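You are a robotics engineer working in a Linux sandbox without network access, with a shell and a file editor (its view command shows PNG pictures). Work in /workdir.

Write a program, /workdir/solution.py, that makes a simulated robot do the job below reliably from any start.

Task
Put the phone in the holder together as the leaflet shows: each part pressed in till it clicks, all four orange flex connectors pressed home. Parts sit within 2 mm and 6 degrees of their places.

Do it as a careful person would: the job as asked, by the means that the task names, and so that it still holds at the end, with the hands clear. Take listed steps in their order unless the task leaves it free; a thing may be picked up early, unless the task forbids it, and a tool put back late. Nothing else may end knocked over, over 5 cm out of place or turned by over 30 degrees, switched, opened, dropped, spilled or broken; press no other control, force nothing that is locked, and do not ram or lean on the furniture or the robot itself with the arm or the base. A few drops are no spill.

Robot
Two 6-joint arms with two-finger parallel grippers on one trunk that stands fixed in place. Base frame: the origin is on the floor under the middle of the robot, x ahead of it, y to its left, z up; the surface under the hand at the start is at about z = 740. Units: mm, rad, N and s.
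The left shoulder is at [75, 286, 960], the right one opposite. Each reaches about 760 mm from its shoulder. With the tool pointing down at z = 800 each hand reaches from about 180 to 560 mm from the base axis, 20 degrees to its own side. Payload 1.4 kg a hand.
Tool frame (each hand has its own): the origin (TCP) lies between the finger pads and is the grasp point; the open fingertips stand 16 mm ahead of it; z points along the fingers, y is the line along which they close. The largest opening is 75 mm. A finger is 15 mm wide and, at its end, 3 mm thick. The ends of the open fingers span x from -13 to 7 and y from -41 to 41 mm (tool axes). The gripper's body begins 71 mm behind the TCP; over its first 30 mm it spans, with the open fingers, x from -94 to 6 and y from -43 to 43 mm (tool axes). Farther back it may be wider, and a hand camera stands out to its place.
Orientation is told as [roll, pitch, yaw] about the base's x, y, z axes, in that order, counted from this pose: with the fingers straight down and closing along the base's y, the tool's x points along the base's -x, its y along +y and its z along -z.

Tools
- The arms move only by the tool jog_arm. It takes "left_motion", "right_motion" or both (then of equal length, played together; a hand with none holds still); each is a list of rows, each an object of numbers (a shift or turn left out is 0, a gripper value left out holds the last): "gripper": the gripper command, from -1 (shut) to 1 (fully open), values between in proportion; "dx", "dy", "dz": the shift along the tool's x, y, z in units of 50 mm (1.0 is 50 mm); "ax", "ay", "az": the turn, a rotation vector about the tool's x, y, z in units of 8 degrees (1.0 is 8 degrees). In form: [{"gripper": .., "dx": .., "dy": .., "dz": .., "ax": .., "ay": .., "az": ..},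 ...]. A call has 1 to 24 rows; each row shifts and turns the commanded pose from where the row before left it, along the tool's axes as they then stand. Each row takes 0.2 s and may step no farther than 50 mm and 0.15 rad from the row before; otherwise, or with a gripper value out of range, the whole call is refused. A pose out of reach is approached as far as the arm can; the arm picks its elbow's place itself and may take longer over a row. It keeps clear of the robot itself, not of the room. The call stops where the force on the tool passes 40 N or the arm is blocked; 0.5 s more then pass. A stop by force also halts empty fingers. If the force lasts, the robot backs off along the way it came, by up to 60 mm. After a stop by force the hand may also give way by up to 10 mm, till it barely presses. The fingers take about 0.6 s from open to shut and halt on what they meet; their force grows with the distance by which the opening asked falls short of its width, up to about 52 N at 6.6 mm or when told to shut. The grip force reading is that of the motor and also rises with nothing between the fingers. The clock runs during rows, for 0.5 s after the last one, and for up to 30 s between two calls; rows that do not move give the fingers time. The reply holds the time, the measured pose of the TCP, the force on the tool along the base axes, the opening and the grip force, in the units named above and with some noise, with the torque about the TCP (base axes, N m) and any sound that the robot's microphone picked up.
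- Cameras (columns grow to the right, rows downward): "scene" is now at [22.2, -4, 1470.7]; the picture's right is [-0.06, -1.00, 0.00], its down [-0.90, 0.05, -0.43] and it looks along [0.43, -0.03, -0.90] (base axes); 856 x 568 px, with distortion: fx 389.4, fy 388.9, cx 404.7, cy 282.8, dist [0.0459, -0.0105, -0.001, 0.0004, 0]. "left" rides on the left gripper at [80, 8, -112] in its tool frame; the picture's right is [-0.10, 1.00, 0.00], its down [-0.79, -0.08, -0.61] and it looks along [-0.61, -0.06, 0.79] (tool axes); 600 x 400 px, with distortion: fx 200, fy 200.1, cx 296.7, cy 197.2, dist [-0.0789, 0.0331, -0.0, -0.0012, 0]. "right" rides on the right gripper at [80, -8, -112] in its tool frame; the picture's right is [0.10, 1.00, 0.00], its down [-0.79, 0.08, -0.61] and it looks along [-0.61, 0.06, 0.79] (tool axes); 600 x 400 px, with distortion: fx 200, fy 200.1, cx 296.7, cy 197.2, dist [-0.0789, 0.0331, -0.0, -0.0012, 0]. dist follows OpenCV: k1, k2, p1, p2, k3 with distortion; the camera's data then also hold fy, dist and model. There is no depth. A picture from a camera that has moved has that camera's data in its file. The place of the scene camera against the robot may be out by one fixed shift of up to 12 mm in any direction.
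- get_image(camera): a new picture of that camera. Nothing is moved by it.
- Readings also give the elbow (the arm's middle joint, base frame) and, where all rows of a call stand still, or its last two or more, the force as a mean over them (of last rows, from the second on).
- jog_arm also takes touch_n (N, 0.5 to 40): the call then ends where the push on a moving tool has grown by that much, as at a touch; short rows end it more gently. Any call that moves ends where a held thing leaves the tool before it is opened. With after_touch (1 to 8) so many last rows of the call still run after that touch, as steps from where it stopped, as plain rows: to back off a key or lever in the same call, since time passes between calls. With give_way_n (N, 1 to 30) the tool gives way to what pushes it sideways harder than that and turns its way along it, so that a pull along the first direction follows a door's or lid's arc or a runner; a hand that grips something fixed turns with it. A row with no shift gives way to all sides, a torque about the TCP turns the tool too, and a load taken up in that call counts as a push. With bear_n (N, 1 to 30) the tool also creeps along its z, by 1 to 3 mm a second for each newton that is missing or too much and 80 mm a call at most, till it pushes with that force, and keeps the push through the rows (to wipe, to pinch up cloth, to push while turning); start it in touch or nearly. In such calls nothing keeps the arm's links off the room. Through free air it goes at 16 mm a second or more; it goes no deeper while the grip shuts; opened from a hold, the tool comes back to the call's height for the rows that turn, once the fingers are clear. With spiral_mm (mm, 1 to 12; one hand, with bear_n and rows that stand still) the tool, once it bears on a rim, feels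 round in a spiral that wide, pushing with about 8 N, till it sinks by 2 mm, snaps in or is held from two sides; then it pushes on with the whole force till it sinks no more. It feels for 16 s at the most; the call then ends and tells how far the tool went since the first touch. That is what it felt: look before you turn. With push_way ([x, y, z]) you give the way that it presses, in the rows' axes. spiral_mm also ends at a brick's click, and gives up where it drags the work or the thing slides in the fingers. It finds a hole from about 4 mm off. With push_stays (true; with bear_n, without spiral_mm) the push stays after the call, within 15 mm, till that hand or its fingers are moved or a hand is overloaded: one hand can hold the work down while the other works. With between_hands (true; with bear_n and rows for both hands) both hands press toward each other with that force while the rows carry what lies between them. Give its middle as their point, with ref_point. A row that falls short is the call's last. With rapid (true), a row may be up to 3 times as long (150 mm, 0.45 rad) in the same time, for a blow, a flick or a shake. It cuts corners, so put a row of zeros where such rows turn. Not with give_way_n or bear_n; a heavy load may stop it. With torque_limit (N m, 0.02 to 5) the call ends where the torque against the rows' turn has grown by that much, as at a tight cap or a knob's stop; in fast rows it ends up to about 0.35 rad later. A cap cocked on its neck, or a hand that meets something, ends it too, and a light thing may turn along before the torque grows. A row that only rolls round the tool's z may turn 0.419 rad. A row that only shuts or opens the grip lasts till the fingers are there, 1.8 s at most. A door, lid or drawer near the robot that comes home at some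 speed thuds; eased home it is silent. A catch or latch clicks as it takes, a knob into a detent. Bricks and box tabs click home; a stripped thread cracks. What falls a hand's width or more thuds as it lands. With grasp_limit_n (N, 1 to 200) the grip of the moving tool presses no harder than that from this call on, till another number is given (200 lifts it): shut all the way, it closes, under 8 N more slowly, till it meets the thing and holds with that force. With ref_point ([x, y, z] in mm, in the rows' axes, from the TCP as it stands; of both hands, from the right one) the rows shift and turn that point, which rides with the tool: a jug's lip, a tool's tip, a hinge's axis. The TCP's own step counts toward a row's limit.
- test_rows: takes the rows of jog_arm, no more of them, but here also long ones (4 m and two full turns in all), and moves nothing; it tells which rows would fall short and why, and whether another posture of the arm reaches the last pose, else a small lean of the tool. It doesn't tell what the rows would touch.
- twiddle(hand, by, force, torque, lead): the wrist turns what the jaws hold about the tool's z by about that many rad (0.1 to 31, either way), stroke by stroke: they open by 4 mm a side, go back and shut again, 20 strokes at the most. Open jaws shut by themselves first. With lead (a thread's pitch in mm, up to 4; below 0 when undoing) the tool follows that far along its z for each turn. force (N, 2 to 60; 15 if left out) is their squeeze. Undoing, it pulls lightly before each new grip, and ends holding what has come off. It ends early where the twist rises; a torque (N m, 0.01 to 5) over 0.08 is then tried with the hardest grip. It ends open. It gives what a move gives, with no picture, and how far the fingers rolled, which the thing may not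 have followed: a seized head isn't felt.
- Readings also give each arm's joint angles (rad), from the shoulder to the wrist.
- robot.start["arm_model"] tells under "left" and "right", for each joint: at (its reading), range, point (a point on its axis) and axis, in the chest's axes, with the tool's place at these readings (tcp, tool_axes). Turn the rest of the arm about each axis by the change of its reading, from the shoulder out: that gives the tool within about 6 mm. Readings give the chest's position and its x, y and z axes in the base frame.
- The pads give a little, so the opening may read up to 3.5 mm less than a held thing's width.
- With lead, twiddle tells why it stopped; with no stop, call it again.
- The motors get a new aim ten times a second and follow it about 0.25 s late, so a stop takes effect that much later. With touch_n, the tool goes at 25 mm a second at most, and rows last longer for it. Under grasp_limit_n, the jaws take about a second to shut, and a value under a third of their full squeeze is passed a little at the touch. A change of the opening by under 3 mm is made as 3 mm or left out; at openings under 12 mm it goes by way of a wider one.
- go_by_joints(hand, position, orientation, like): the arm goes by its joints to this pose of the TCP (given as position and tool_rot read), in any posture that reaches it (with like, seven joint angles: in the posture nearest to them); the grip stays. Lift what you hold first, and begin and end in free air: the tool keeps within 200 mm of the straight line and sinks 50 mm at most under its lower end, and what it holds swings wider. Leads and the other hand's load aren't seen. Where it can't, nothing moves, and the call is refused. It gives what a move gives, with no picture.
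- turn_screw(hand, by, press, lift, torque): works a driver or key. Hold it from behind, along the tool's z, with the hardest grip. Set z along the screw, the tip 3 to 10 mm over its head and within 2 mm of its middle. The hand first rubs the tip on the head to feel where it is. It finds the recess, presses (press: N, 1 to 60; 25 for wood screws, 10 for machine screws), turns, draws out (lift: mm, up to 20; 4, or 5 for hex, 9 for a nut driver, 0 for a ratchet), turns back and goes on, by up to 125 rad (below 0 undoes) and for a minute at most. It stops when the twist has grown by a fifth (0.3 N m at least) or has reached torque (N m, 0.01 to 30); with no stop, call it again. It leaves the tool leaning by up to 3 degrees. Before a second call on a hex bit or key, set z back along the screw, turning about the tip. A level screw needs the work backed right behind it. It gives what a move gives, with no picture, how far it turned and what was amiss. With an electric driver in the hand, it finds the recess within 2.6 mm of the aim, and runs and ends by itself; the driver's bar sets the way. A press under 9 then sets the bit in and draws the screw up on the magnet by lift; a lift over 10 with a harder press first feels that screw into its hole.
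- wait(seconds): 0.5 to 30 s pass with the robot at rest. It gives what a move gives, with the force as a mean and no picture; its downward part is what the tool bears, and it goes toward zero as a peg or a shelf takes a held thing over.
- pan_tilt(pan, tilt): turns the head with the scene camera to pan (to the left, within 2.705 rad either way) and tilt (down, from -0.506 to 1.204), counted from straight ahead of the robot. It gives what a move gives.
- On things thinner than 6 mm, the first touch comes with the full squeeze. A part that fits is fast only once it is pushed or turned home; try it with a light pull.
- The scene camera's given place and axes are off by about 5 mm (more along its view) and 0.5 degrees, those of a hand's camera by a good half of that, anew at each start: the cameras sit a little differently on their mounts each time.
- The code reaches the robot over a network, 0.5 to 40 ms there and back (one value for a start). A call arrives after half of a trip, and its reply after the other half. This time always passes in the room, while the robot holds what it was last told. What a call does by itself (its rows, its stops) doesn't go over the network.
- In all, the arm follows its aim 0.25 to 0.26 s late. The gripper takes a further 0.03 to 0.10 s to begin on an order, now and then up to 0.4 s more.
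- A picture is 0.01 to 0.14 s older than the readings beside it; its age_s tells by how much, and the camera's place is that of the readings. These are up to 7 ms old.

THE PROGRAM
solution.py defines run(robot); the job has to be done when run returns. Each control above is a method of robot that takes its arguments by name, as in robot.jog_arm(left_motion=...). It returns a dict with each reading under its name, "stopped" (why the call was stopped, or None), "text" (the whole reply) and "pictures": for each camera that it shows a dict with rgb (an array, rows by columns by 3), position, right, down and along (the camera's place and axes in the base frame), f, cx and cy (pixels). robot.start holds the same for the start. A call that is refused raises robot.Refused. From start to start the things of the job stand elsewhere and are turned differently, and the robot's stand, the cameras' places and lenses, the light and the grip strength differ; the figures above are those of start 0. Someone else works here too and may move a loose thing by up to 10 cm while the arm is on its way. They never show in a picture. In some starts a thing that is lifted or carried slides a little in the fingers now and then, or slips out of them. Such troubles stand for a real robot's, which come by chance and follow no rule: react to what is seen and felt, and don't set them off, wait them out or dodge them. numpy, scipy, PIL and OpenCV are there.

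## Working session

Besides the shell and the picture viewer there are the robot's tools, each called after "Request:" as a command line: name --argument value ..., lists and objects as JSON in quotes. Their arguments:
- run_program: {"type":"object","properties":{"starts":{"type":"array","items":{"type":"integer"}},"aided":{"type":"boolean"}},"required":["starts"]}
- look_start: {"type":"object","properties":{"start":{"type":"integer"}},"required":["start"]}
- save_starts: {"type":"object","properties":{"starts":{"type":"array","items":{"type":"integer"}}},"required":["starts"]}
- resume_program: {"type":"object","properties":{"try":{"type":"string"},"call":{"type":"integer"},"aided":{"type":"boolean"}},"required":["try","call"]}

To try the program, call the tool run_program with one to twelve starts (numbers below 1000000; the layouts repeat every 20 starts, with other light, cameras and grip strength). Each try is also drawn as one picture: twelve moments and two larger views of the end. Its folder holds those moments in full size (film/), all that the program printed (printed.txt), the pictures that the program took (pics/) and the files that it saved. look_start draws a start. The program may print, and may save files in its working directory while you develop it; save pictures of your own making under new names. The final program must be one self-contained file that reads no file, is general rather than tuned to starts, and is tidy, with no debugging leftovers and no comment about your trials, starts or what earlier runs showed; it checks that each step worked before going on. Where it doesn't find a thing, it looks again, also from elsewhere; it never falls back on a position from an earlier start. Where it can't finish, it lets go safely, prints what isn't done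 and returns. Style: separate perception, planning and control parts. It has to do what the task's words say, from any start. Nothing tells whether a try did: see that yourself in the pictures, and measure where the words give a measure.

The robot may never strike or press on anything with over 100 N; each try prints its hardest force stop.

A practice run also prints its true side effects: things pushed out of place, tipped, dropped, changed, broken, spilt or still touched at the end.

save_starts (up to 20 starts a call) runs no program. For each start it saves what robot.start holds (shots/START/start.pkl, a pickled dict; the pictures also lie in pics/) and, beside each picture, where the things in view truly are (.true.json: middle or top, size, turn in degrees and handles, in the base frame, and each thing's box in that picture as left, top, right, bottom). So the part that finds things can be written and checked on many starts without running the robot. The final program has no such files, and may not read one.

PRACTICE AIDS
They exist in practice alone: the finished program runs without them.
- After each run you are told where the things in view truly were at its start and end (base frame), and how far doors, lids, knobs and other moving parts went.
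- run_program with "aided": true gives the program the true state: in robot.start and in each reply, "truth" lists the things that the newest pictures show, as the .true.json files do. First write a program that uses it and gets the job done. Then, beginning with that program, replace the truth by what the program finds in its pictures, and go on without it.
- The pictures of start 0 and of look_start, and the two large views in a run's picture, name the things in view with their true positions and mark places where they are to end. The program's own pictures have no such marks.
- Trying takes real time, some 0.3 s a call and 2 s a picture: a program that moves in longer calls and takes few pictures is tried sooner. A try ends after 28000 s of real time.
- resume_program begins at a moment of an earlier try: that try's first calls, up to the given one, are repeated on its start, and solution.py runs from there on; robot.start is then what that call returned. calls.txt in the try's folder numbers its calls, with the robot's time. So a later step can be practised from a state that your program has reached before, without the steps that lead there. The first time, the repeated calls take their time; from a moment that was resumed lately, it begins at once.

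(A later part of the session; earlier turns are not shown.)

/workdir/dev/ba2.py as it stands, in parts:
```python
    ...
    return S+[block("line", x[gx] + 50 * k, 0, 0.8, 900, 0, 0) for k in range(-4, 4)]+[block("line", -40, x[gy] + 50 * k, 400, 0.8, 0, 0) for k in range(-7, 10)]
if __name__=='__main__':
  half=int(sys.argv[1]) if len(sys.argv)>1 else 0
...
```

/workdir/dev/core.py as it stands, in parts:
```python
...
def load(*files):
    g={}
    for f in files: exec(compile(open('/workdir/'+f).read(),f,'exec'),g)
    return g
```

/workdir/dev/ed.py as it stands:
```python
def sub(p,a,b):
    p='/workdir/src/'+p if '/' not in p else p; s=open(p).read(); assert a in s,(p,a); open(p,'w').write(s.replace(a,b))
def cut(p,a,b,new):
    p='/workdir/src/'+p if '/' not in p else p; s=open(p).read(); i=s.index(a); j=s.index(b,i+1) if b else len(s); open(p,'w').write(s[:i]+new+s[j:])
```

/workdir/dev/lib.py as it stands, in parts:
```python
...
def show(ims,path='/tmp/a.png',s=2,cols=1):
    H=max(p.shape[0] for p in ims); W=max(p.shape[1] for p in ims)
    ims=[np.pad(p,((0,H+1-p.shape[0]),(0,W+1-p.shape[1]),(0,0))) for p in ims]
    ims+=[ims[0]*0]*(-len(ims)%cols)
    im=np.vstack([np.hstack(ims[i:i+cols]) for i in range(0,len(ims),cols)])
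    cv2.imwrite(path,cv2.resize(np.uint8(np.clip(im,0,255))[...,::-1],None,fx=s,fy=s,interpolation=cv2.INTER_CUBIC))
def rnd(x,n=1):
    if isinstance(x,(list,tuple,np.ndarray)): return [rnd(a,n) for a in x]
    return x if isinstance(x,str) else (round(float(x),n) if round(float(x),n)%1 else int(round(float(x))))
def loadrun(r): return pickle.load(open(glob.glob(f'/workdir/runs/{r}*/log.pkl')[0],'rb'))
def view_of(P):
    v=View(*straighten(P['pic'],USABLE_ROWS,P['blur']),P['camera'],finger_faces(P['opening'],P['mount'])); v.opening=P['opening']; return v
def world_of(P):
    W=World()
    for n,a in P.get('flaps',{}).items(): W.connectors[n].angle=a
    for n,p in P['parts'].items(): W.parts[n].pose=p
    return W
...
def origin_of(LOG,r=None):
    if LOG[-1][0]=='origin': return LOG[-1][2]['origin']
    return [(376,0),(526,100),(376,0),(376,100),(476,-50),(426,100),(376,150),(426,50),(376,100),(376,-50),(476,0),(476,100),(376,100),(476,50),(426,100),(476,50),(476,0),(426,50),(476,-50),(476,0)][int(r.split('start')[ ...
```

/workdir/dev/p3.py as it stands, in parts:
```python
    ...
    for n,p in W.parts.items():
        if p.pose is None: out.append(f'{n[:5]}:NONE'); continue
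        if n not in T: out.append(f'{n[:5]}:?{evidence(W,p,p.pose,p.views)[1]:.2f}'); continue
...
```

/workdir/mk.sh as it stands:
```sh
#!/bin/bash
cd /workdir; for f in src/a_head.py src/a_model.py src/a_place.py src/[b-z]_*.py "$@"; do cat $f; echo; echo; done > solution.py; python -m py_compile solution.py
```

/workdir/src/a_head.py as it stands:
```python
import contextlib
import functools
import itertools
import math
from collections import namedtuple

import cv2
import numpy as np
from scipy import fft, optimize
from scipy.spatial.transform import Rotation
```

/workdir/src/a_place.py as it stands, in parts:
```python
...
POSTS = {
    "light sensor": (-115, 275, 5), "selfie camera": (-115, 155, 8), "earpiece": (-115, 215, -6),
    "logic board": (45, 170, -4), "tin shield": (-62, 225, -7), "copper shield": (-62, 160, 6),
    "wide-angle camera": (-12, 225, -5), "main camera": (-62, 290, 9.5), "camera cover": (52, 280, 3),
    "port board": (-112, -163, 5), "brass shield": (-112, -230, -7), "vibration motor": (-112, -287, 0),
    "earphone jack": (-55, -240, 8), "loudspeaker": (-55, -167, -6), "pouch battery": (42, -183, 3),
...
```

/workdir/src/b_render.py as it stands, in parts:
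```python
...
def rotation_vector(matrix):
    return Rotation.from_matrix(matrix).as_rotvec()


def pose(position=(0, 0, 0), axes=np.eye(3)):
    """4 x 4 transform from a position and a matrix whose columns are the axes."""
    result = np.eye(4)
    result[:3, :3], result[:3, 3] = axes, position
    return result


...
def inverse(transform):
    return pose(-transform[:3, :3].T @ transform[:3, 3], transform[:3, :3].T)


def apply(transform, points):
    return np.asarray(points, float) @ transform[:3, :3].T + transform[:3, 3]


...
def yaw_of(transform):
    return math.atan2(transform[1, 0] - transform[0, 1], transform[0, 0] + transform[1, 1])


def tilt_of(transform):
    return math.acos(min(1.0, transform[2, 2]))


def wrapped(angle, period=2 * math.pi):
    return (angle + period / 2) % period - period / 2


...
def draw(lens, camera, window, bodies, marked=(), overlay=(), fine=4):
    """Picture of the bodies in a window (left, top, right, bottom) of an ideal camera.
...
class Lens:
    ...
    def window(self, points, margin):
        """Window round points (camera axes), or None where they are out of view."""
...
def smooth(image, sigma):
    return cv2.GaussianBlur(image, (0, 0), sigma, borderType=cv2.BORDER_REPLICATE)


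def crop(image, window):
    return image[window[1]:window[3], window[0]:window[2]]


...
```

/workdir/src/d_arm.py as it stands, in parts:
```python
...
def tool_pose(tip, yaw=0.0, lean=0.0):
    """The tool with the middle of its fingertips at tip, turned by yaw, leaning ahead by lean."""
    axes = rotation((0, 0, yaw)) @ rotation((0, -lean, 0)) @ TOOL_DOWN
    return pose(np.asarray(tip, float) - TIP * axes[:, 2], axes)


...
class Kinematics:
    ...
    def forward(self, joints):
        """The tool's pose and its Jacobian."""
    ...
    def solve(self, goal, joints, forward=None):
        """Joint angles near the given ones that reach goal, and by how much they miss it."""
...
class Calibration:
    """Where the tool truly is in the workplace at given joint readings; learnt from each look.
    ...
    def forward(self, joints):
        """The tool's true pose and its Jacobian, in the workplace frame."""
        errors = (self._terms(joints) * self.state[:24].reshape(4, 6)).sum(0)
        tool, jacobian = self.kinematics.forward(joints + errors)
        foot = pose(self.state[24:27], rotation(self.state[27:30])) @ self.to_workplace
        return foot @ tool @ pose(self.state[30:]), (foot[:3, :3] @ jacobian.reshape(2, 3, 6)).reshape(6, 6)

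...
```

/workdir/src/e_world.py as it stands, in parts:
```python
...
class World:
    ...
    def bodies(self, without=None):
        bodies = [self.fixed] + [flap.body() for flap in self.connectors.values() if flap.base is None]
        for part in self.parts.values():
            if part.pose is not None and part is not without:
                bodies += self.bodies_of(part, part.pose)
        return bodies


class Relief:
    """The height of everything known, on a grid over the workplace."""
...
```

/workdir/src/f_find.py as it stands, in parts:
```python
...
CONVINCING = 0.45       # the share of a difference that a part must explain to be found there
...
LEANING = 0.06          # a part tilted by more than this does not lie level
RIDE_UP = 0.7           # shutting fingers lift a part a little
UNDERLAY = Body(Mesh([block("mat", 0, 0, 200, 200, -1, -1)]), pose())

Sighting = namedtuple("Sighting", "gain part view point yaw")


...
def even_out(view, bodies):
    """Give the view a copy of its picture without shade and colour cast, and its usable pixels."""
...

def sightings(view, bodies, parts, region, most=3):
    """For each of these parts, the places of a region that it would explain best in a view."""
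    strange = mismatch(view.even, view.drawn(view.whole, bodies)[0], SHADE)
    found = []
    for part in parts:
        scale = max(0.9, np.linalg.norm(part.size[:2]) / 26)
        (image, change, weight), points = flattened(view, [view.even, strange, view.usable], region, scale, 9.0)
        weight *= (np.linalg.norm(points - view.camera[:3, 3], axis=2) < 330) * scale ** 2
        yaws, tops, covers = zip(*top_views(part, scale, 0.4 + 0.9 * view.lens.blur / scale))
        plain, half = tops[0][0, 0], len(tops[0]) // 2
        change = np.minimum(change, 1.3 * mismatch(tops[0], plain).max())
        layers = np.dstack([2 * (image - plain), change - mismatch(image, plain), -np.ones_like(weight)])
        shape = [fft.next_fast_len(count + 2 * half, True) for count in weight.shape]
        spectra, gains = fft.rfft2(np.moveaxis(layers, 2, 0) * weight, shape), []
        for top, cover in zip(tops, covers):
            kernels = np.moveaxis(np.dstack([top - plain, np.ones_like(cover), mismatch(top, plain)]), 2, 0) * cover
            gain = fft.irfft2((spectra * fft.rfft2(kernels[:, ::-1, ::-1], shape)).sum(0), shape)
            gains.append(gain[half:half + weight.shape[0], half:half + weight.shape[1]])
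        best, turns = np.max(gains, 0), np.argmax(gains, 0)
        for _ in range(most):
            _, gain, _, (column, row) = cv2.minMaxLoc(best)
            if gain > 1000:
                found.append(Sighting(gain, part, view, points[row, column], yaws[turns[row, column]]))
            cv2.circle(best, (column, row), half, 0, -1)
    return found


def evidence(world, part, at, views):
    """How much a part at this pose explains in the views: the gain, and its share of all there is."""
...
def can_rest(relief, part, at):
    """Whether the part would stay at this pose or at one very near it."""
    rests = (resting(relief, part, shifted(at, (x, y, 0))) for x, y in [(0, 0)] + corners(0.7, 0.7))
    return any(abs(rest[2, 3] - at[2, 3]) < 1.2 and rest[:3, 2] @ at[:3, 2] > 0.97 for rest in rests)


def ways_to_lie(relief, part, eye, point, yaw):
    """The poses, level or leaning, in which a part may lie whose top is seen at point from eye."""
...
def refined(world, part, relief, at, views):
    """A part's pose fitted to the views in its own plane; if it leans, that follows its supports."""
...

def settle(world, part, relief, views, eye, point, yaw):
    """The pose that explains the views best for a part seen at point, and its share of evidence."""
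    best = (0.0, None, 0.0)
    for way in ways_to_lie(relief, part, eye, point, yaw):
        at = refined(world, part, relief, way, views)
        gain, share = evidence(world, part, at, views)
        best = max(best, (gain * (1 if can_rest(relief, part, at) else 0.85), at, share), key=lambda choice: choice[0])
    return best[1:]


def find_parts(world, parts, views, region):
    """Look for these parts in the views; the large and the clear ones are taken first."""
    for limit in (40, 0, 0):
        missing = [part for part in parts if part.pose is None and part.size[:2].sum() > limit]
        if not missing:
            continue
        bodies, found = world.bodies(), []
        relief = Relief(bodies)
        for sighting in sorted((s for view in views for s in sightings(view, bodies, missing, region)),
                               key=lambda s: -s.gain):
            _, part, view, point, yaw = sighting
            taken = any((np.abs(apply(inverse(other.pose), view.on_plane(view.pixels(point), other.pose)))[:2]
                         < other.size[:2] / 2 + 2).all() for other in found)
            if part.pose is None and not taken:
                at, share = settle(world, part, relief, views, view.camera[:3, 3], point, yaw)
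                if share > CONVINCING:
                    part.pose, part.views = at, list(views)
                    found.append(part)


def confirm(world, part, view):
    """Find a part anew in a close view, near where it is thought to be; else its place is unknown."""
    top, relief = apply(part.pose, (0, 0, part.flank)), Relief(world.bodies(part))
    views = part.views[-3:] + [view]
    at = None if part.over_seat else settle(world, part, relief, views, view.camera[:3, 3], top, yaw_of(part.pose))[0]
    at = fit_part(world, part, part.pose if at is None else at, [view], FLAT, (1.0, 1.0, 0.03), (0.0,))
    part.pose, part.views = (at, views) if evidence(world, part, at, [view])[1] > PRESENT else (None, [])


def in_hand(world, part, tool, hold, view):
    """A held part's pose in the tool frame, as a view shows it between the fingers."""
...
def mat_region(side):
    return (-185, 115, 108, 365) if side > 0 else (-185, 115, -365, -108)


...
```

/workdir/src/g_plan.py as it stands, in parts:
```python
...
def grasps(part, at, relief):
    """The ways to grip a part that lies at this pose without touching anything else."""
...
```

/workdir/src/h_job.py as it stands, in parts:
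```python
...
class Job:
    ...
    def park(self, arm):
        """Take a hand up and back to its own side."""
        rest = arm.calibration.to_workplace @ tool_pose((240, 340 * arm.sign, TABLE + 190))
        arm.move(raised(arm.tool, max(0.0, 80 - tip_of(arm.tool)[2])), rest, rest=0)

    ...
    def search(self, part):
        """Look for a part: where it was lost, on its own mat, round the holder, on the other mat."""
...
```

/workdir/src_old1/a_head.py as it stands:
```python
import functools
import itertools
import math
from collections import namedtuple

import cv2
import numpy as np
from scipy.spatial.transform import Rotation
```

```bash
cd /workdir/dev && cat tc.py; python - <<'EOF'
from lib import *
LOG,PICS=loadrun('021_start108')
for i in list(range(229,240))+list(range(265,273)):
    n,kw,r=LOG[i]
    if n=='jog_arm': print(i,len(kw.get('right_motion',[])),r['right_position'],r['right_tool_rot'],r['right_joint angles'],r['right_force'],r['right_gripper_width'],r['stopped'])
print(list(LOG[268][2].keys()))
LOG,PICS=loadrun('017_start103')
P=[P for P in PICS if P['tag']==['hover','vibration motor']][0]
for i in range(P['call']-2,P['call']+5):
    n,kw,r=LOG[i]
    if n=='jog_arm': print(i,len(kw.get('right_motion',[])),r['right_position'],r['right_tool_rot'],r['right_joint angles'],r['right_force'],r['right_gripper_width'],r['stopped'])
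EOF
```

```text
from lib import *
# tc.py RUN part "calls": truth of a part beside the reading
LOG,PICS=loadrun(sys.argv[1]); O=np.r_[origin_of(LOG),740]
for i in eval('np.r_['+sys.argv[3]+']'):
    n,kw,o=LOG[i-1]; T=[t for t in o.get('truth') or [] if t['name'].startswith(sys.argv[2])]
    t=f"{rnd(np.array(T[0]['centre'])-O)} y{T[0]['yaw']+90:.0f} t{T[0]['tilt']}" if T else ''
    if n=='jog_arm':
        s='left' if 'left_motion' in kw else 'right'; g=[r['gripper'] for r in kw[s+'_motion'] if 'gripper' in r]
        print(i,len(kw[s+'_motion']),rnd((np.array(g)+1)*37.5),rnd(np.array(o[s+'_position'])-O),rnd(o[s+'_force'],0),o[s+'_gripper_width'],o[s+'_gripper_force'],t,o.get('heard') or '')
    else: print(i,n,t)
229 20 [264.5, -178.4, 782.1] [0.009, -0.192, 0.023] [0.508, 0.195, 0.0, 2.484, 0.288, 1.651, 0.478] [0.0, -1.3, 2.5] 26.1 None
231 6 [261.8, -183.1, 772.7] [0.004, -0.183, 0.026] [0.497, 0.223, 0.0, 2.503, 0.25, 1.651, 0.464] [-2.3, -1.2, 2.9] 20.0 None
232 8 [261.7, -180.4, 772.7] [0.009, -0.174, 0.042] [0.503, 0.232, 0.0, 2.492, 0.257, 1.641, 0.456] [1.0, -2.2, 3.1] 20.0 None
233 8 [262.0, -182.6, 773.3] [0.006, -0.185, 0.035] [0.499, 0.222, 0.0, 2.503, 0.25, 1.649, 0.457] [-1.9, -1.3, 1.5] 20.0 None
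234 8 [261.9, -182.2, 773.1] [0.004, -0.18, 0.031] [0.499, 0.227, 0.0, 2.496, 0.257, 1.649, 0.463] [-0.2, -0.4, 1.9] 20.0 None
235 3 [261.9, -182.2, 773.1] [0.004, -0.18, 0.031] [0.501, 0.227, 0.0, 2.496, 0.257, 1.649, 0.463] [-0.8, -1.1, 2.0] 20.0 None
236 1 [262.3, -182.8, 772.4] [0.005, -0.183, 0.026] [0.496, 0.227, 0.0, 2.503, 0.246, 1.648, 0.463] [1.9, -0.2, -0.3] 0.0 None
237 1 [261.9, -182.1, 772.3] [0.003, -0.185, 0.031] [0.501, 0.227, 0.0, 2.503, 0.246, 1.651, 0.463] [0.3, 0.8, 0.0] 19.1 None
238 1 [263.9, -181.4, 772.5] [0.005, -0.187, 0.03] [0.499, 0.229, 0.0, 2.498, 0.246, 1.649, 0.463] [-0.5, -0.8, 0.3] 22.9 None
239 6 [265.4, -182.0, 807.1] [0.009, -0.192, 0.03] [0.494, 0.106, 0.0, 2.45, 0.41, 1.649, 0.457] [3.3, 2.2, -2.1] 22.9 None
265 6 [260.3, -182.4, 774.2] [0.012, -0.185, 0.026] [0.499, 0.213, 0.0, 2.512, 0.248, 1.644, 0.466] [0.8, -0.2, 3.1] 18.0 None
266 8 [260.8, -181.2, 774.2] [0.012, -0.188, 0.021] [0.503, 0.213, 0.0, 2.51, 0.246, 1.648, 0.473] [0.1, -0.7, 2.9] 18.0 None
267 8 [261.5, -180.4, 774.5] [0.012, -0.187, 0.021] [0.504, 0.216, 0.0, 2.503, 0.251, 1.646, 0.475] [1.2, -1.2, 2.9] 18.0 None
268 8 [261.1, -180.4, 773.4] [0.011, -0.185, 0.021] [0.504, 0.222, 0.0, 2.503, 0.248, 1.646, 0.475] [0.7, -0.4, 2.8] 18.0 None
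269 3 [261.3, -180.3, 773.3] [0.011, -0.185, 0.021] [0.504, 0.222, 0.0, 2.503, 0.246, 1.646, 0.475] [-0.1, -1.0, 3.1] 18.0 None
270 1 [261.1, -181.3, 772.6] [0.012, -0.185, 0.018] [0.501, 0.22, 0.0, 2.508, 0.241, 1.646, 0.475] [1.8, 0.7, -0.5] 0.0 None
271 1 [262.4, -180.2, 772.9] [0.012, -0.188, 0.021] [0.503, 0.222, 0.0, 2.505, 0.243, 1.646, 0.475] [-0.3, -0.9, 0.0] 19.1 None
272 1 [262.3, -179.9, 772.9] [0.012, -0.188, 0.019] [0.504, 0.222, 0.0, 2.503, 0.243, 1.648, 0.476] [-1.9, -3.6, 0.5] 22.9 None
['stopped', 'clock', 'left_position', 'left_tool_rot', 'left_force', 'left_wrist_torque', 'left_gripper_width', 'left_gripper_force', 'left_joint angles', 'left_elbow', 'right_position', 'right_tool_rot', 'right_force', 'right_wrist_torque', 'right_gripper_width', 'right_gripper_force', 'right_joint angles', 'right_elbow', 'right hand out of reach, approached as far as the arm can', "right joints allow a turn about the tool's z of", 'chest position', 'chest axes', 'head pan, tilt', 'truth']
249 19 [259.8, -182.5, 779.9] [0.042, -0.031, -0.051] [0.428, 0.286, 0.0, 2.389, 0.419, 1.546, 0.478] [0.4, -0.4, 3.0] 26.0 None
251 6 [261.3, -180.6, 769.0] [0.046, -0.03, -0.052] [0.429, 0.332, 0.0, 2.389, 0.374, 1.545, 0.482] [-1.2, -1.4, 2.1] 20.1 None
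252 2 [261.2, -180.0, 766.6] [0.046, -0.03, -0.052] [0.431, 0.34, 0.0, 2.393, 0.361, 1.545, 0.483] [0.2, -0.4, 2.7] 20.1 None
253 1 [261.3, -181.5, 765.4] [0.044, -0.032, -0.057] [0.428, 0.342, 0.0, 2.398, 0.353, 1.546, 0.485] [4.0, 1.8, 1.3] 8.7 None
254 21 [400.6, 50.6, 782.5] [0.054, -0.014, -0.051] [0.726, 1.14, 0.0, 0.86, 1.094, 1.541, 0.778] [-8.7, -7.6, 1.6] 8.7 None
```

```bash
cd /workdir && cat > dev/x4.py <<'EOF'
import pickle
def run(robot):
    job=Job(robot); out=[]
    for arm in job.arms: job.park(arm)
    arm=job.arms[1]; K=arm.kinematics; print(K.limits.round(2).tolist(), K.points.round().tolist())
    here=K.forward(arm.command)[0]
    def row(a,b):
        s=inverse(a)@b
        return dict(zip(("dx","dy","dz","ax","ay","az"),map(float,np.r_[s[:3,3]/50,np.degrees(rotation_vector(s[:3,:3]))/8])))
    for z in (743,790):
      for y in (-380,-300,-200,-100,0,100):
        for yaw,lean in [(0,0),(0,0.3),(0,0.6),(0,-0.3),(0,-0.6),(1.2,0),(-1.2,0),(1.2,0.4),(-1.2,0.4),(1.2,-0.4),(-1.2,-0.4)]:
            P=[tool_pose((390-10*k,y,z),yaw,lean) for k in range(23)]
            rows=[row(a,b) for a,b in zip([here]+P,P)]
            try: r=robot.test_rows(right_motion=rows); t=r['text']
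            except robot.Refused as e: t='REF '+str(e)
            out.append((z,y,yaw,lean,t,[K.solve(p,Calibration.MIDDLE) for p in P]))
    for o in out[22:26]: print(o[:4],o[4][:500])
    pickle.dump((out,K.points,K.axes,K.zero,K.tool),open('rows.pkl','wb'))
EOF
./mk.sh dev/x4.py
```

```text
(no output)
```

Request:
run_program --starts '[108]' --aided true

```text
start 108: the program ran to its end; ended at 9 s after 134 calls; force stops 0; side effects: none; picture: runs/022_start108/film.png
truly, at the start (base frame, mm): earpiece middle [300.0, 358.0, 745.0], turned -103.0 degrees; light sensor middle [261.0, 375.0, 752.0], turned -85.0 degrees; logic board middle [421.0, 270.0, 751.0], turned -94.0 degrees; copper shield middle [364.0, 293.0, 744.0], turned -89.0 degrees; tin shield middle [296.0, 321.0, 744.0], turned -87.0 degrees; main camera middle [255.0, 284.0, 745.0], turned -80.0 degrees; wide-angle camera middle [364.0, 325.0, 752.0], turned -95.0 degrees; port board middle [264.0, -63.0, 752.0], turned -85.0 degrees; brass shield middle [269.0, -118.0, 744.0], turned -73.0 degrees; vibration motor middle [264.0, -187.0, 752.0], turned -90.0 degrees; loudspeaker middle [332.0, -66.0, 749.0], turned -84.0 degrees; earphone jack middle [335.0, -135.0, 745.0], turned -85.0 degrees; pouch battery middle [418.0, -83.0, 752.0], turned -87.0 degrees; camera cover middle [415.0, 378.0, 750.0], turned -81.0 degrees; speaker cover middle [418.0, -187.0, 750.0], turned -94.0 degrees; display connector middle [381.0, 128.0, 765.0], turned to 120.0 degrees (shut 0.0, open 125.0)
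truly, at the end (base frame, mm): earpiece middle [300.0, 358.0, 745.0], turned -103.0 degrees; light sensor middle [261.0, 375.0, 752.0], turned -85.0 degrees; logic board middle [421.0, 270.0, 751.0], turned -94.0 degrees; copper shield middle [364.0, 293.0, 744.0], turned -89.0 degrees; tin shield middle [296.0, 321.0, 744.0], turned -87.0 degrees; main camera middle [255.0, 284.0, 745.0], turned -80.0 degrees; wide-angle camera middle [364.0, 325.0, 752.0], turned -95.0 degrees; port board middle [264.0, -63.0, 752.0], turned -85.0 degrees; brass shield middle [269.0, -118.0, 744.0], turned -73.0 degrees; vibration motor middle [264.0, -187.0, 752.0], turned -90.0 degrees; loudspeaker middle [332.0, -66.0, 749.0], turned -84.0 degrees; earphone jack middle [335.0, -135.0, 745.0], turned -85.0 degrees; pouch battery middle [418.0, -83.0, 752.0], turned -87.0 degrees; camera cover middle [415.0, 378.0, 750.0], turned -81.0 degrees; speaker cover middle [418.0, -187.0, 750.0], turned -94.0 degrees; round cell middle [258.0, -430.0, 752.0], turned -90.0 degrees
truly, parts that move: display connector turns from 0 (shut) to 125 (open) degrees: 120 at the start, 120 to 120 on the way, 120 at the end
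[[-2.58, -1.54, 0.03, -1.54, 0.03, -2.06], [3.02, 2.06, 3.05, 1.54, 3.11, 2.06]] [[60.0, -300.0, 919.0], [74.0, -286.0, 960.0], [139.0, -219.0, 1207.0], [314.0, -37.0, 1207.0], [342.0, -8.0, 1133.0], [314.0, -36.0, 1097.0]]
(743, -200, 0, 0) right hand would fall short: row 22, 23 (row 22: the arm would meet the robot's body; short by 12.0 mm and 0.0 rad; no clear posture reaches the last pose from here; it does with the tool turned by [-0.192, 0.192, 0.0] rad about the base axes)
(743, -200, 0, 0.3) right hand would fall short: row 10, 11, 12, 13, 14, 15, 16, 17, 18, 19, 20, 21, 22, 23 (row 10: the arm would meet the robot's body; short by 4.0 mm and 0.0 rad; no clear posture reaches the last pose from here; it does with the tool turned by [0.0, 0.524, 0.0] rad about the base axes)
(743, -200, 0, 0.6) right hand would fall short: row 8, 9, 10, 11, 12, 13, 14, 15, 16, 17, 18, 19, 20, 21, 22, 23 (row 8: the arm would meet the robot's body; short by 8.0 mm and 0.0 rad; no clear posture reaches the last pose from here)
(743, -200, 0, -0.3) every row is in reach
```

```bash
cd /workdir/dev && cat > /tmp/q.py <<'EOF'
import sys; sys.path.insert(0,'/workdir/dev')
from lib import *
import re
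out,pts,ax,z0,tool=pickle.load(open('/workdir/runs/022_start108/rows.pkl','rb'))
rows=[]
for z,y,yaw,lean,t,J in out:
    m=re.search(r'fall short: row ([\d, ]+) \(row (\d+): ([^;]*); short by ([\d.]+)',t)
    if not m: 
        continue
    bad=[int(a) for a in m[1].split(',')]
    if 'body' not in m[3]: continue
    k=bad[0]-1
    P=tool_pose((390-10*k+min(10,float(m[4])),y,z),yaw,lean)
    wrist=apply(P,(0,0,-131)); cam=apply(P,(80,-8,-112))
    if J[k][1]>0.5: continue
    rows.append((z,y,yaw,lean,k,390-10*k,J[k][0],wrist,cam))
for r in rows:
    if r[0]==743: print(r[:4],r[5],rnd(r[6],2),rnd(r[7],0),rnd(np.hypot(r[7][0]-60,r[7][1]+300),0),rnd(r[8],0))
EOF
python /tmp/q.py
```

```text
(743, -380, 0, 0) 180 [-0.45, 0.16, 2.72, 0.26, 1.57, -0.45] [190, -380, 890] 153 [110, -388, 871]
(743, -380, 0, 0.3) 300 [-0.34, 0.26, 2.57, 0.03, 1.47, -0.32] [261, -380, 883] 216 [190, -388, 842]
(743, -380, 0, 0.6) 320 [-0.39, 0.23, 2.79, -0.44, 1.35, -0.33] [244, -380, 864] 201 [189, -388, 803]
(743, -380, 1.2, 0) 220 [-0.22, 0.15, 2.73, 0.26, 1.57, -1.42] [225, -380, 890] 183 [203, -457, 871]
(743, -380, -1.2, 0) 220 [-0.6, 0.25, 2.6, 0.3, 1.57, 0.6] [224, -380, 890] 182 [188, -308, 871]
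(743, -380, 1.2, 0.4) 230 [-0.6, 0.2, 2.65, 0.39, 1.18, -1.82] [214, -433, 878] 204 [198, -498, 830]
(743, -380, -1.2, 0.4) 230 [-0.31, 0.05, 2.86, -0.03, 1.88, 0.85] [215, -327, 878] 158 [184, -268, 830]
(743, -380, 1.2, -0.4) 210 [0.13, 0.39, 2.64, 0.3, 1.92, -1.04] [234, -327, 878] 176 [212, -405, 892]
(743, -380, -1.2, -0.4) 210 [-0.77, 0.58, 2.28, 0.65, 1.41, 0.4] [234, -433, 878] 219 [197, -361, 892]
(743, -300, 0, 0) 200 [0, 0.16, 2.72, 0.26, 1.57, 0] [206, -300, 890] 146 [126, -308, 871]
(743, -300, 0, 0.3) 300 [0, 0.22, 2.63, 0, 1.57, 0] [261, -300, 883] 201 [190, -308, 842]
(743, -300, 0, 0.6) 320 [0, 0.2, 2.86, -0.52, 1.57, 0] [244, -300, 864] 184 [189, -308, 803]
(743, -300, 1.2, 0) 220 [0.23, 0.15, 2.73, 0.26, 1.57, -0.97] [225, -300, 890] 165 [203, -377, 871]
(743, -300, -1.2, 0) 220 [-0.23, 0.15, 2.73, 0.26, 1.57, 0.97] [224, -300, 890] 164 [188, -228, 871]
(743, -300, 1.2, 0.4) 230 [-0.18, 0.06, 2.83, 0.17, 1.18, -1.36] [214, -353, 878] 163 [198, -418, 830]
(743, -300, -1.2, 0.4) 230 [0.18, 0.06, 2.83, 0.17, 1.96, 1.36] [215, -247, 878] 164 [184, -188, 830]
(743, -300, 1.2, -0.4) 210 [0.5, 0.47, 2.5, 0.48, 1.82, -0.66] [234, -247, 878] 182 [212, -325, 892]
(743, -300, -1.2, -0.4) 210 [-0.5, 0.47, 2.5, 0.48, 1.32, 0.66] [234, -353, 878] 182 [197, -281, 892]
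(743, -200, 0, 0) 180 [0.55, 0.19, 2.69, 0.27, 1.57, 0.55] [190, -200, 890] 164 [110, -208, 871]
(743, -200, 0, 0.3) 300 [0.41, 0.28, 2.53, 0.05, 1.69, 0.4] [261, -200, 883] 224 [190, -208, 842]
(743, -200, 0, 0.6) 320 [0.48, 0.25, 2.75, -0.41, 1.83, 0.4] [245, -200, 864] 210 [190, -208, 803]
(743, -200, 1.2, 0) 220 [0.68, 0.28, 2.55, 0.31, 1.57, -0.52] [225, -200, 890] 193 [203, -277, 871]
(743, -200, -1.2, 0) 220 [0.32, 0.17, 2.71, 0.26, 1.57, 1.52] [224, -200, 890] 192 [188, -128, 871]
(743, -200, 1.2, 0.4) 230 [0.42, 0.07, 2.84, -0.06, 1.29, -0.74] [214, -253, 878] 161 [198, -318, 830]
(743, -200, -1.2, 0.4) 230 [0.68, 0.24, 2.59, 0.44, 1.95, 1.9] [215, -147, 878] 218 [184, -88, 830]
(743, -200, 1.2, -0.4) 210 [0.82, 0.61, 2.21, 0.7, 1.72, -0.35] [234, -147, 878] 232 [212, -225, 892]
(743, -200, -1.2, -0.4) 210 [-0.02, 0.38, 2.66, 0.26, 1.2, 1.15] [234, -253, 878] 180 [197, -181, 892]
(743, -100, 0, 0.3) 300 [0.72, 0.43, 2.28, 0.2, 1.77, 0.7] [261, -100, 883] 283 [190, -108, 842]
(743, -100, 0, 0.6) 320 [0.8, 0.39, 2.47, -0.16, 1.99, 0.71] [245, -100, 864] 272 [190, -108, 803]
(743, -100, 1.2, 0) 220 [0.94, 0.47, 2.23, 0.44, 1.57, -0.26] [225, -100, 890] 259 [203, -177, 871]
(743, -100, -1.2, 0) 220 [0.74, 0.31, 2.5, 0.33, 1.57, 1.93] [224, -100, 890] 259 [188, -28, 871]
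(743, -100, 1.2, 0.4) 230 [0.82, 0.24, 2.63, -0.1, 1.43, -0.35] [214, -153, 878] 213 [198, -218, 830]
(743, -100, 1.2, -0.4) 210 [1.01, 0.81, 1.8, 0.93, 1.64, -0.17] [236, -47, 878] 308 [214, -125, 892]
(743, -100, -1.2, -0.4) 210 [0.47, 0.39, 2.63, 0.08, 1.17, 1.68] [234, -153, 878] 227 [197, -81, 892]
(743, 0, 0, 0.3) 290 [0.94, 0.62, 1.94, 0.4, 1.81, 0.92] [257, 0, 883] 359 [186, -8, 842]
(743, 0, 0, 0.6) 320 [1, 0.59, 2.08, 0.11, 2.07, 0.91] [244, 0, 864] 352 [189, -8, 803]
(743, 0, 1.2, 0) 220 [1.09, 0.7, 1.81, 0.63, 1.57, -0.11] [225, 0, 890] 342 [203, -77, 871]
(743, 0, 1.2, 0.4) 230 [1.04, 0.45, 2.29, 0.01, 1.51, -0.15] [214, -53, 878] 291 [198, -118, 830]
(743, 0, -1.2, -0.4) 210 [0.8, 0.5, 2.41, 0.05, 1.21, 2.03] [234, -53, 878] 302 [197, 19, 892]
(743, 100, 0, 0.3) 300 [1.05, 0.9, 1.4, 0.68, 1.83, 1.03] [261, 100, 883] 447 [190, 92, 842]
(743, 100, 0, 0.6) 320 [1.12, 0.85, 1.58, 0.42, 2.1, 1.04] [243, 100, 864] 440 [188, 92, 803]
(743, 100, 1.2, 0.4) 230 [1.17, 0.69, 1.85, 0.2, 1.56, -0.03] [215, 47, 878] 380 [199, -18, 830]
```

```bash
cd /workdir/dev && grep -h "earpi" ../runs/016_start111/notes.txt ../runs/018_start151/notes.txt | cut -c1-150 | head -14; cat > /tmp/q.py <<'EOF'
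import sys; sys.path.insert(0,'/workdir/dev')
from lib import *
LOG,PICS=loadrun('021_start171'); O=origin_of(LOG); W=world_of(PICS[-1]); p=W.parts['earpiece']
T={}
for P in PICS: T.update(P['truth'])
print(T.get('earpiece'),O)
print(rnd(apply(p.pose,(0,0,1.5))),rnd(p.pose[:3,:3],2),57.3*tilt_of(p.pose),57.3*yaw_of(p.pose))
R=Relief(W.bodies(p))
for g in grasps(p,p.pose,R): print(rnd(g.cost),g.width,g.opening,rnd((p.pose@inverse(g.hold))[:3,:3],2))
ims=[]
for i in (10,11,13,16):
    v=view_of(PICS[i]); w=v.window(apply(p.pose,p.box),14)
    if w: ims+=[cv2.resize(crop(v.image,w),(200,200),interpolation=cv2.INTER_CUBIC),cv2.resize(draw(v.lens,v.camera,w,W.bodies())[...,:3],(200,200),interpolation=cv2.INTER_CUBIC)]
show(ims,s=1,cols=6)
EOF
python /tmp/q.py; python - <<'EOF'
import json,glob
for s in range(20):
    f=glob.glob(f'/workdir/shots/{s}/pics/*scene*.true.json')
    d=json.load(open(f[0])); d=d if isinstance(d,list) else d.get('things',d)
    print(s,[(t['name'][:6],t['centre'],t['yaw']+90,t['tilt']) for t in d if t.get('tilt',0)>3])
EOF
```

```text
47 c36 p12 search light sensor ['light', 'selfi', 'earpi', 'logic', 'tin s', 'coppe', 'wide-', 'main ', 'camer'] [-115 275.2 9.9] T?
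125 c79 p19 hover earpiece [-59.9 280.7 6.9] [-0.3 0.3 0.4 -1.7] 0.72 T[0.7 -0.2 -0.3] y-7 t38/22
136 c85 p19 TROUBLE the fingers missed the earpiece
149 c93 p22 search earpiece ['earpi'] [-59.6 281.3 3] T[-0.4 -0.3 0.5] y-0 t0/0
154 c95 p23 hover earpiece [-59.8 280.7 3] [-0.2 -0.6 0 1.2] 0.61 T[-0.2 0.3 0.5] y-2 t0/0
177 c108 p25 put earpiece [-0.4 -0.1 0] [0 -0.2 1.8] 0.54 T[-0.1 0.2 1.6] y-1 t0/0
187 c115 p26 press earpiece True [2.6 -3.1 12.5] [20.6 74.1 23.7] [0.4 2.6 -5] n 3
760 c457 p75 final earpiece T[-0.1 0.2 0.6] y-1 t0/0
{'name': 'earpiece', 'centre': [417.0, 380.0, 748.0], 'size': [6.0, 13.0, 3.0], 'yaw': -122.0, 'tilt': 38, 'foot_top_z': [743.0, 753.0]} (476, 100)
[-58.8, 280.8, 4.5] [[-0.9, -0.44, 0], [0.44, -0.9, 0], [0, 0, 1]] 0.0 154.14903861364587
0 []
1 []
2 [('tin sh', [317.0, 233.0, 749.0], -27.0, 38)]
3 []
4 [('copper', [403.0, 110.0, 749.0], 8.0, 30), ('port b', [364.0, -223.0, 752.0], 10.0, 31)]
5 []
6 []
7 [('port b', [327.0, -113.0, 750.0], 6.0, 25)]
8 [('loudsp', [332.0, -66.0, 749.0], 6.0, 40)]
9 [('port b', [275.0, -213.0, 751.0], 9.0, 29)]
10 []
11 [('earpie', [417.0, 380.0, 748.0], -32.0, 38)]
12 [('loudsp', [333.0, -65.0, 748.0], -1.0, 31)]
13 [('port b', [381.0, -111.0, 749.0], 1.0, 19)]
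14 []
15 [('speake', [466.0, -235.0, 748.0], -8.0, 6)]
16 []
17 []
18 []
19 [('copper', [398.0, 170.0, 748.0], 2.0, 23)]
```

View /tmp/a.png

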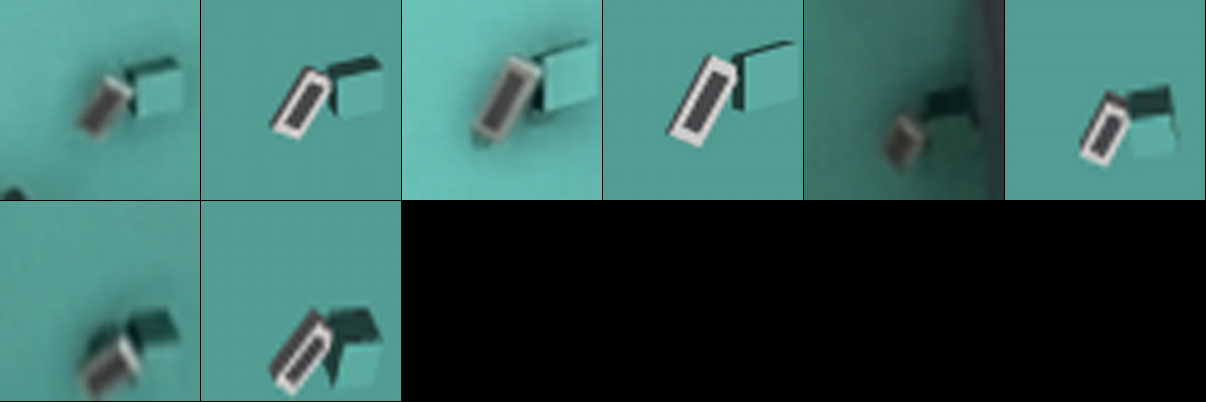

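```bash
cd /workdir && cp -r src /tmp/src_v21 && python -c "import scipy; print(scipy.__version__)" && cat > dev/mkset.py <<'EOF'
from lib import *
# collect first surveys of each mat with the truth
out=[]
for f in sorted(glob.glob('/workdir/runs/0*/log.pkl')):
    r=f.split('/')[-2]
    if int(r[:3])<16: continue
    LOG,PICS=pickle.load(open(f,'rb')); O=origin_of(LOG)
    for name,sd in (('light sensor',1),('port board',-1)):
        idx=[i for i,P in enumerate(PICS) if P['tag']==['search',name]][:3]
        if len(idx)<3: continue
        T={}
        for P in PICS[idx[-1]+1:idx[-1]+30][::-1]+PICS[:idx[-1]+1]: T.update(P['truth'])
        T={n:(np.array(t['centre'])-(*O,740),t['yaw']+90,t['tilt']) for n,t in T.items() if n in POSTS}
        out.append((r,sd,[{k:v for k,v in PICS[i].items() if k!='truth'} for i in idx],T))
pickle.dump(out,open('/tmp/set.pkl','wb')); print(len(out))
EOF
cat > dev/p4.py <<'EOF'
from lib import *
from multiprocessing import Pool
cv2.setNumThreads(1)
S=pickle.load(open('/tmp/set.pkl','rb'))
def one(k):
    r,sd,PP,T=S[k]; W=world_of(PP[0]); t0=time.process_time(); V=[view_of(P) for P in PP]
    mine=[p for p in W.parts.values() if p.post[1,3]*sd>0]
    for p in mine:
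        if p.pose is not None and abs(p.pose[1,3])<110: p.done=True
        else: p.pose=None
    mine=[p for p in mine if not p.done]
    for v in V: even_out(v,W.bodies())
    find_parts(W,mine,V,mat_region(sd)); out=[]; low=1
    for p in mine:
        n=p.name
        if p.pose is None: out.append(f'{n[:5]}:NONE'); continue
        s=evidence(W,p,p.pose,V)[1]; low=min(low,s)
        if n not in T: continue
        c,y,t=T[n]; e=apply(p.pose,(0,0,p.size[2]/2))-c
        ey=57.3*wrapped(yaw_of(p.pose)-math.radians(y),2*math.pi/p.turns)*(not p.round); et=57.3*tilt_of(p.pose)-t
        if np.abs(e).max()>1.5 or abs(ey)>5 or abs(et)>4 or s<0.5: out.append(f"{n[:5]}:{s:.2f} e{rnd(e,0)} y{ey:.0f} t{57.3*tilt_of(p.pose):.0f}/{t}".replace(', ',' '))
    return f"{k} {r[4:]} {sd} {time.process_time()-t0:.0f}s "+' '.join(out),bool(out),time.process_time()-t0
if __name__=='__main__':
    ks=eval('np.r_['+sys.argv[1]+']') if len(sys.argv)>1 else range(len(S))
    with Pool(2) as p: R=p.map(one,ks,1)
    for l,b,t in R:
        if b: print(l)
    print(len(R),'cases, mean time',np.mean([t for l,b,t in R]).round(1))
EOF
cd dev && python mkset.py && OMP_NUM_THREADS=1 python p4.py
```

```text
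1.16.1
21
0 start100 1 6s selfi:0.76 e[0 0 0] y-8 t0/0
2 start111 1 6s selfi:0.48 e[0 -1 0] y0 t0/0 earpi:0.59 e[0 1 -3] y6 t0/38
4 start103 1 10s light:0.96 e[0 -100 -1] y-1 t0/0 selfi:0.78 e[0 -100 0] y11 t0/0 earpi:0.90 e[0 -100 0] y-0 t0/0 logic:0.90 e[0 -100 0] y0 t0/0 tin s:0.97 e[0 -100 0] y-0 t0/0 coppe:0.81 e[0 -100 0] y0 t0/0 wide-:0.64 e[0 -100 0] y0 t0/0 main :0.92 e[-1 -100 0] y1 t0/0 camer:0.93 e[0 -100 0] y0 t0/0
5 start103 -1 4s port :0.67 e[0 -100 0] y-1 t0/0 brass:0.74 e[0 -100 0] y0 t0/0 vibra:0.92 e[0 -100 -1] y0 t0/0 earph:0.90 e[1 -100 0] y0 t0/0 louds:0.86 e[0 -100 0] y0 t0/0 pouch:0.83 e[0 -100 0] y-0 t0/0 speak:0.95 e[1 -101 0] y0 t0/0
9 start121 1 7s wide-:0.48 e[0 0 0] y0 t0/0
11 start102 1 7s selfi:0.49 e[54 123 -7] y-8 t0/0 earpi:0.62 e[-1 -43 4] y-73 t45/0 tin s:NONE
17 start108 -1 7s louds:NONE
20 start171 1 9s earpi:0.66 e[0 1 -3] y6 t0/38
21 cases, mean time 6.8
```

```bash
cd /workdir/dev && sed -i 's/O=origin_of(LOG)$/O=origin_of([("",)],r)/' mkset.py && python mkset.py && python - <<'EOF'
from ed import *
cut('f_find.py','def settle(','def confirm(','''def settle(world, part, relief, views, eye, point, yaw):
    """The pose that explains the views best for a part seen at point, with its evidence."""
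    best = Claim(0.0, 0.0, part, None)
    for way in ways_to_lie(relief, part, eye, point, yaw):
        at = refined(world, part, relief, way, views)
        gain, share = evidence(world, part, at, views)
        gain *= 1 if can_rest(relief, part, at) else 0.85
        if gain > best.gain:
            best = Claim(gain, share, part, at)
    return best


def claims(world, parts, views, region):
    """All the places in a region where one of these parts may lie."""
    bodies, tried = world.bodies(), []
    relief = Relief(bodies)
    seen = [s for view in views for s in sightings(view, bodies, parts, region, min(len(parts) + 1, 6))]
    for sighting in sorted(seen, key=lambda s: -s.gain):
        gain, part, view, point, yaw = sighting
        near = [s for s in tried if np.linalg.norm(s.point - point) < max(7, s.part.size[:2].min() / 2)]
        if sum(s.part is part for s in near) < 2 and all(gain > 0.25 * s.gain for s in near):
            tried.append(sighting)
            claim = settle(world, part, relief, views, view.camera[:3, 3], point, yaw)
            if claim.share > CONVINCING:
                yield claim


def clash(one, other):
    """Whether two claims cannot both be true."""
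    return one.part is other.part or any(
        (np.abs(apply(inverse(a.pose) @ b.pose, (0, 0, 0)))[:2] < a.part.size[:2] / 2 + 2).all()
        for a, b in ((one, other), (other, one)))


def best_together(options):
    """The claims that can all be true and together explain the most."""
    if not options:
        return []
    pairs = np.eye(len(options))
    rules = [pairs[i] + pairs[k] for i, k in itertools.combinations(range(len(options)), 2)
             if clash(options[i], options[k])]
    chosen = optimize.milp([-claim.gain for claim in options], integrality=1, bounds=(0, 1),
                           constraints=(np.array([*pairs, *rules]), 0, 1)).x
    return [claim for claim, share in zip(options, chosen) if share > 0.5]


def find_parts(world, parts, views, region):
    """Look for these parts in the views, the large ones first."""
    for limit in (LARGE, 0, 0):
        missing = [part for part in parts if part.pose is None and part.size[:2].sum() > limit]
        for claim in best_together(list(claims(world, missing, views, region))) if missing else ():
            claim.part.pose, claim.part.views = claim.pose, list(views)


''')
sub('f_find.py','Sighting = namedtuple("Sighting", "gain part view point yaw")','Sighting = namedtuple("Sighting", "gain part view point yaw")\nClaim = namedtuple("Claim", "gain share part pose")')
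sub('f_find.py','RIDE_UP = 0.7 ','LARGE = 40              # parts whose length and width add up to more are not mistaken for others\nRIDE_UP = 0.7 ')
sub('f_find.py','yaw_of(part.pose))[0]','yaw_of(part.pose)).pose')
sub('f_find.py','region, most=3)','region, most)')
EOF
OMP_NUM_THREADS=1 python p4.py
```

```text
21
0 start100 1 25s selfi:0.76 e[0 0 0] y-8 t0/0
2 start111 1 32s selfi:0.49 e[0 -1 0] y0 t0/0 earpi:0.59 e[0 1 0] y4 t43/38
3 start111 -1 44s louds:0.83 e[-1 1 0] y1 t4/0
4 start103 1 26s selfi:0.78 e[0 0 0] y11 t0/0
9 start121 1 29s wide-:0.48 e[0 0 0] y0 t0/0
11 start102 1 25s tin s:0.74 e[-1 0 0] y-0 t43/38
17 start108 -1 28s louds:NONE
20 start171 1 31s earpi:0.65 e[0 1 0] y5 t43/38
21 cases, mean time 28.8
```

```bash
cd /workdir/dev && cat > p5.py <<'EOF'
from lib import *
S=pickle.load(open('/tmp/set.pkl','rb')); ims=[]
for a in sys.argv[1:]:
    k,nm=a.split(':'); r,sd,PP,T=S[int(k)]; W=world_of(PP[0]); V=[view_of(P) for P in PP]
    for v in V: even_out(v,W.bodies())
    p=[p for n,p in W.parts.items() if n.startswith(nm)][0]; p.pose=None; c,y,t=T[p.name]; R=Relief(W.bodies())
    for v in V:
        for s in sightings(v,W.bodies(),[p],(c[0]-25,c[0]+25,c[1]-25,c[1]+25),1):
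            print(a,rnd(s.gain,0),rnd(s.point-c),rnd(57.3*s.yaw),y,t,end=' | ')
            for way in ways_to_lie(R,p,v.camera[:3,3],s.point,s.yaw):
                at=refined(W,p,R,way,V); print(rnd(57.3*tilt_of(way),0),'->',rnd(apply(at,(0,0,p.size[2]/2))-c,0),rnd(57.3*tilt_of(at),0),rnd(evidence(W,p,at,V)[1],2),end='; ')
                if evidence(W,p,at,V)[1]>getattr(p,'best',-9): p.best=evidence(W,p,at,V)[1]; best=at
            print()
    p.pose=best
    for v in V:
        w=v.window(apply(p.pose,p.box),8)
        if w: ims+=[cv2.resize(a,(150,150),interpolation=cv2.INTER_CUBIC) for a in (crop(v.image,w),smooth(draw(v.lens,v.camera,w,W.bodies(),overlay=v.fingers)[...,:3],v.lens.blur))]
show(ims,s=1,cols=8)
EOF
python p5.py 17:loud 9:wide 2:selfie | sed 's/, / /g'
```

```text
Traceback (most recent call last):
  File "/workdir/dev/p5.py", line 14, in <module>
    p.pose=best
           ^^^^
NameError: name 'best' is not defined
```

View /tmp/a.png

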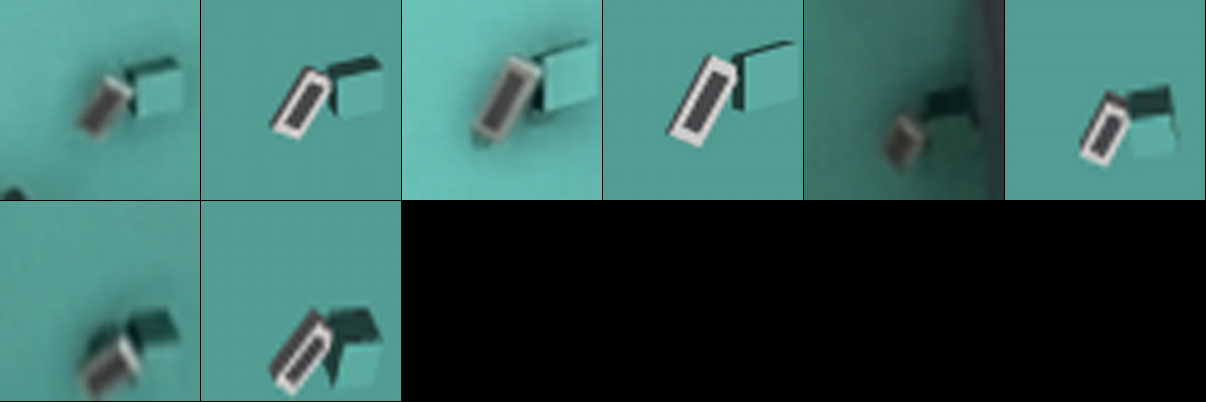

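```bash
cd /workdir/dev && sed -i 's/^    p.pose=best/    p.pose=best if hasattr(p,"best") else flat_pose(*c[:2],c[2]-2,math.radians(y))/' p5.py && python p5.py 17:loud 9:wide 2:selfie | sed 's/, / /g'
```

```text
9:wide 76725 [3.8 0.2 -3] 0 -5.0 0 | 0 -> [5 0 -7] 0 -0.38; 0 -> [0 0 0] 0 0.47; 
9:wide 108080 [1.1 -1.6 -3] 0 -5.0 0 | 0 -> [0 0 0] 0 0.47; 0 -> [3 -1 -7] 0 -0.14; 
9:wide 2846 [-2.5 -2.5 -3] 0 -5.0 0 | 0 -> [0 0 0] 0 0.47; 0 -> [-2 -2 -7] 0 -0.37; 
2:selfie 60714 [1.1 -2.5 -3] 0 8.0 0 | 0 -> [0 -1 0] 0 0.48; 0 -> [1 -3 -7] 0 -0.62; 
2:selfie 51232 [-3.4 -3.4 -3] 0 8.0 0 | 0 -> [-6 -5 -7] 0 -0.18; 49 -> [-5 -5 -4] 55 -0.47; 0 -> [0 -1 0] 0 0.48; 
```

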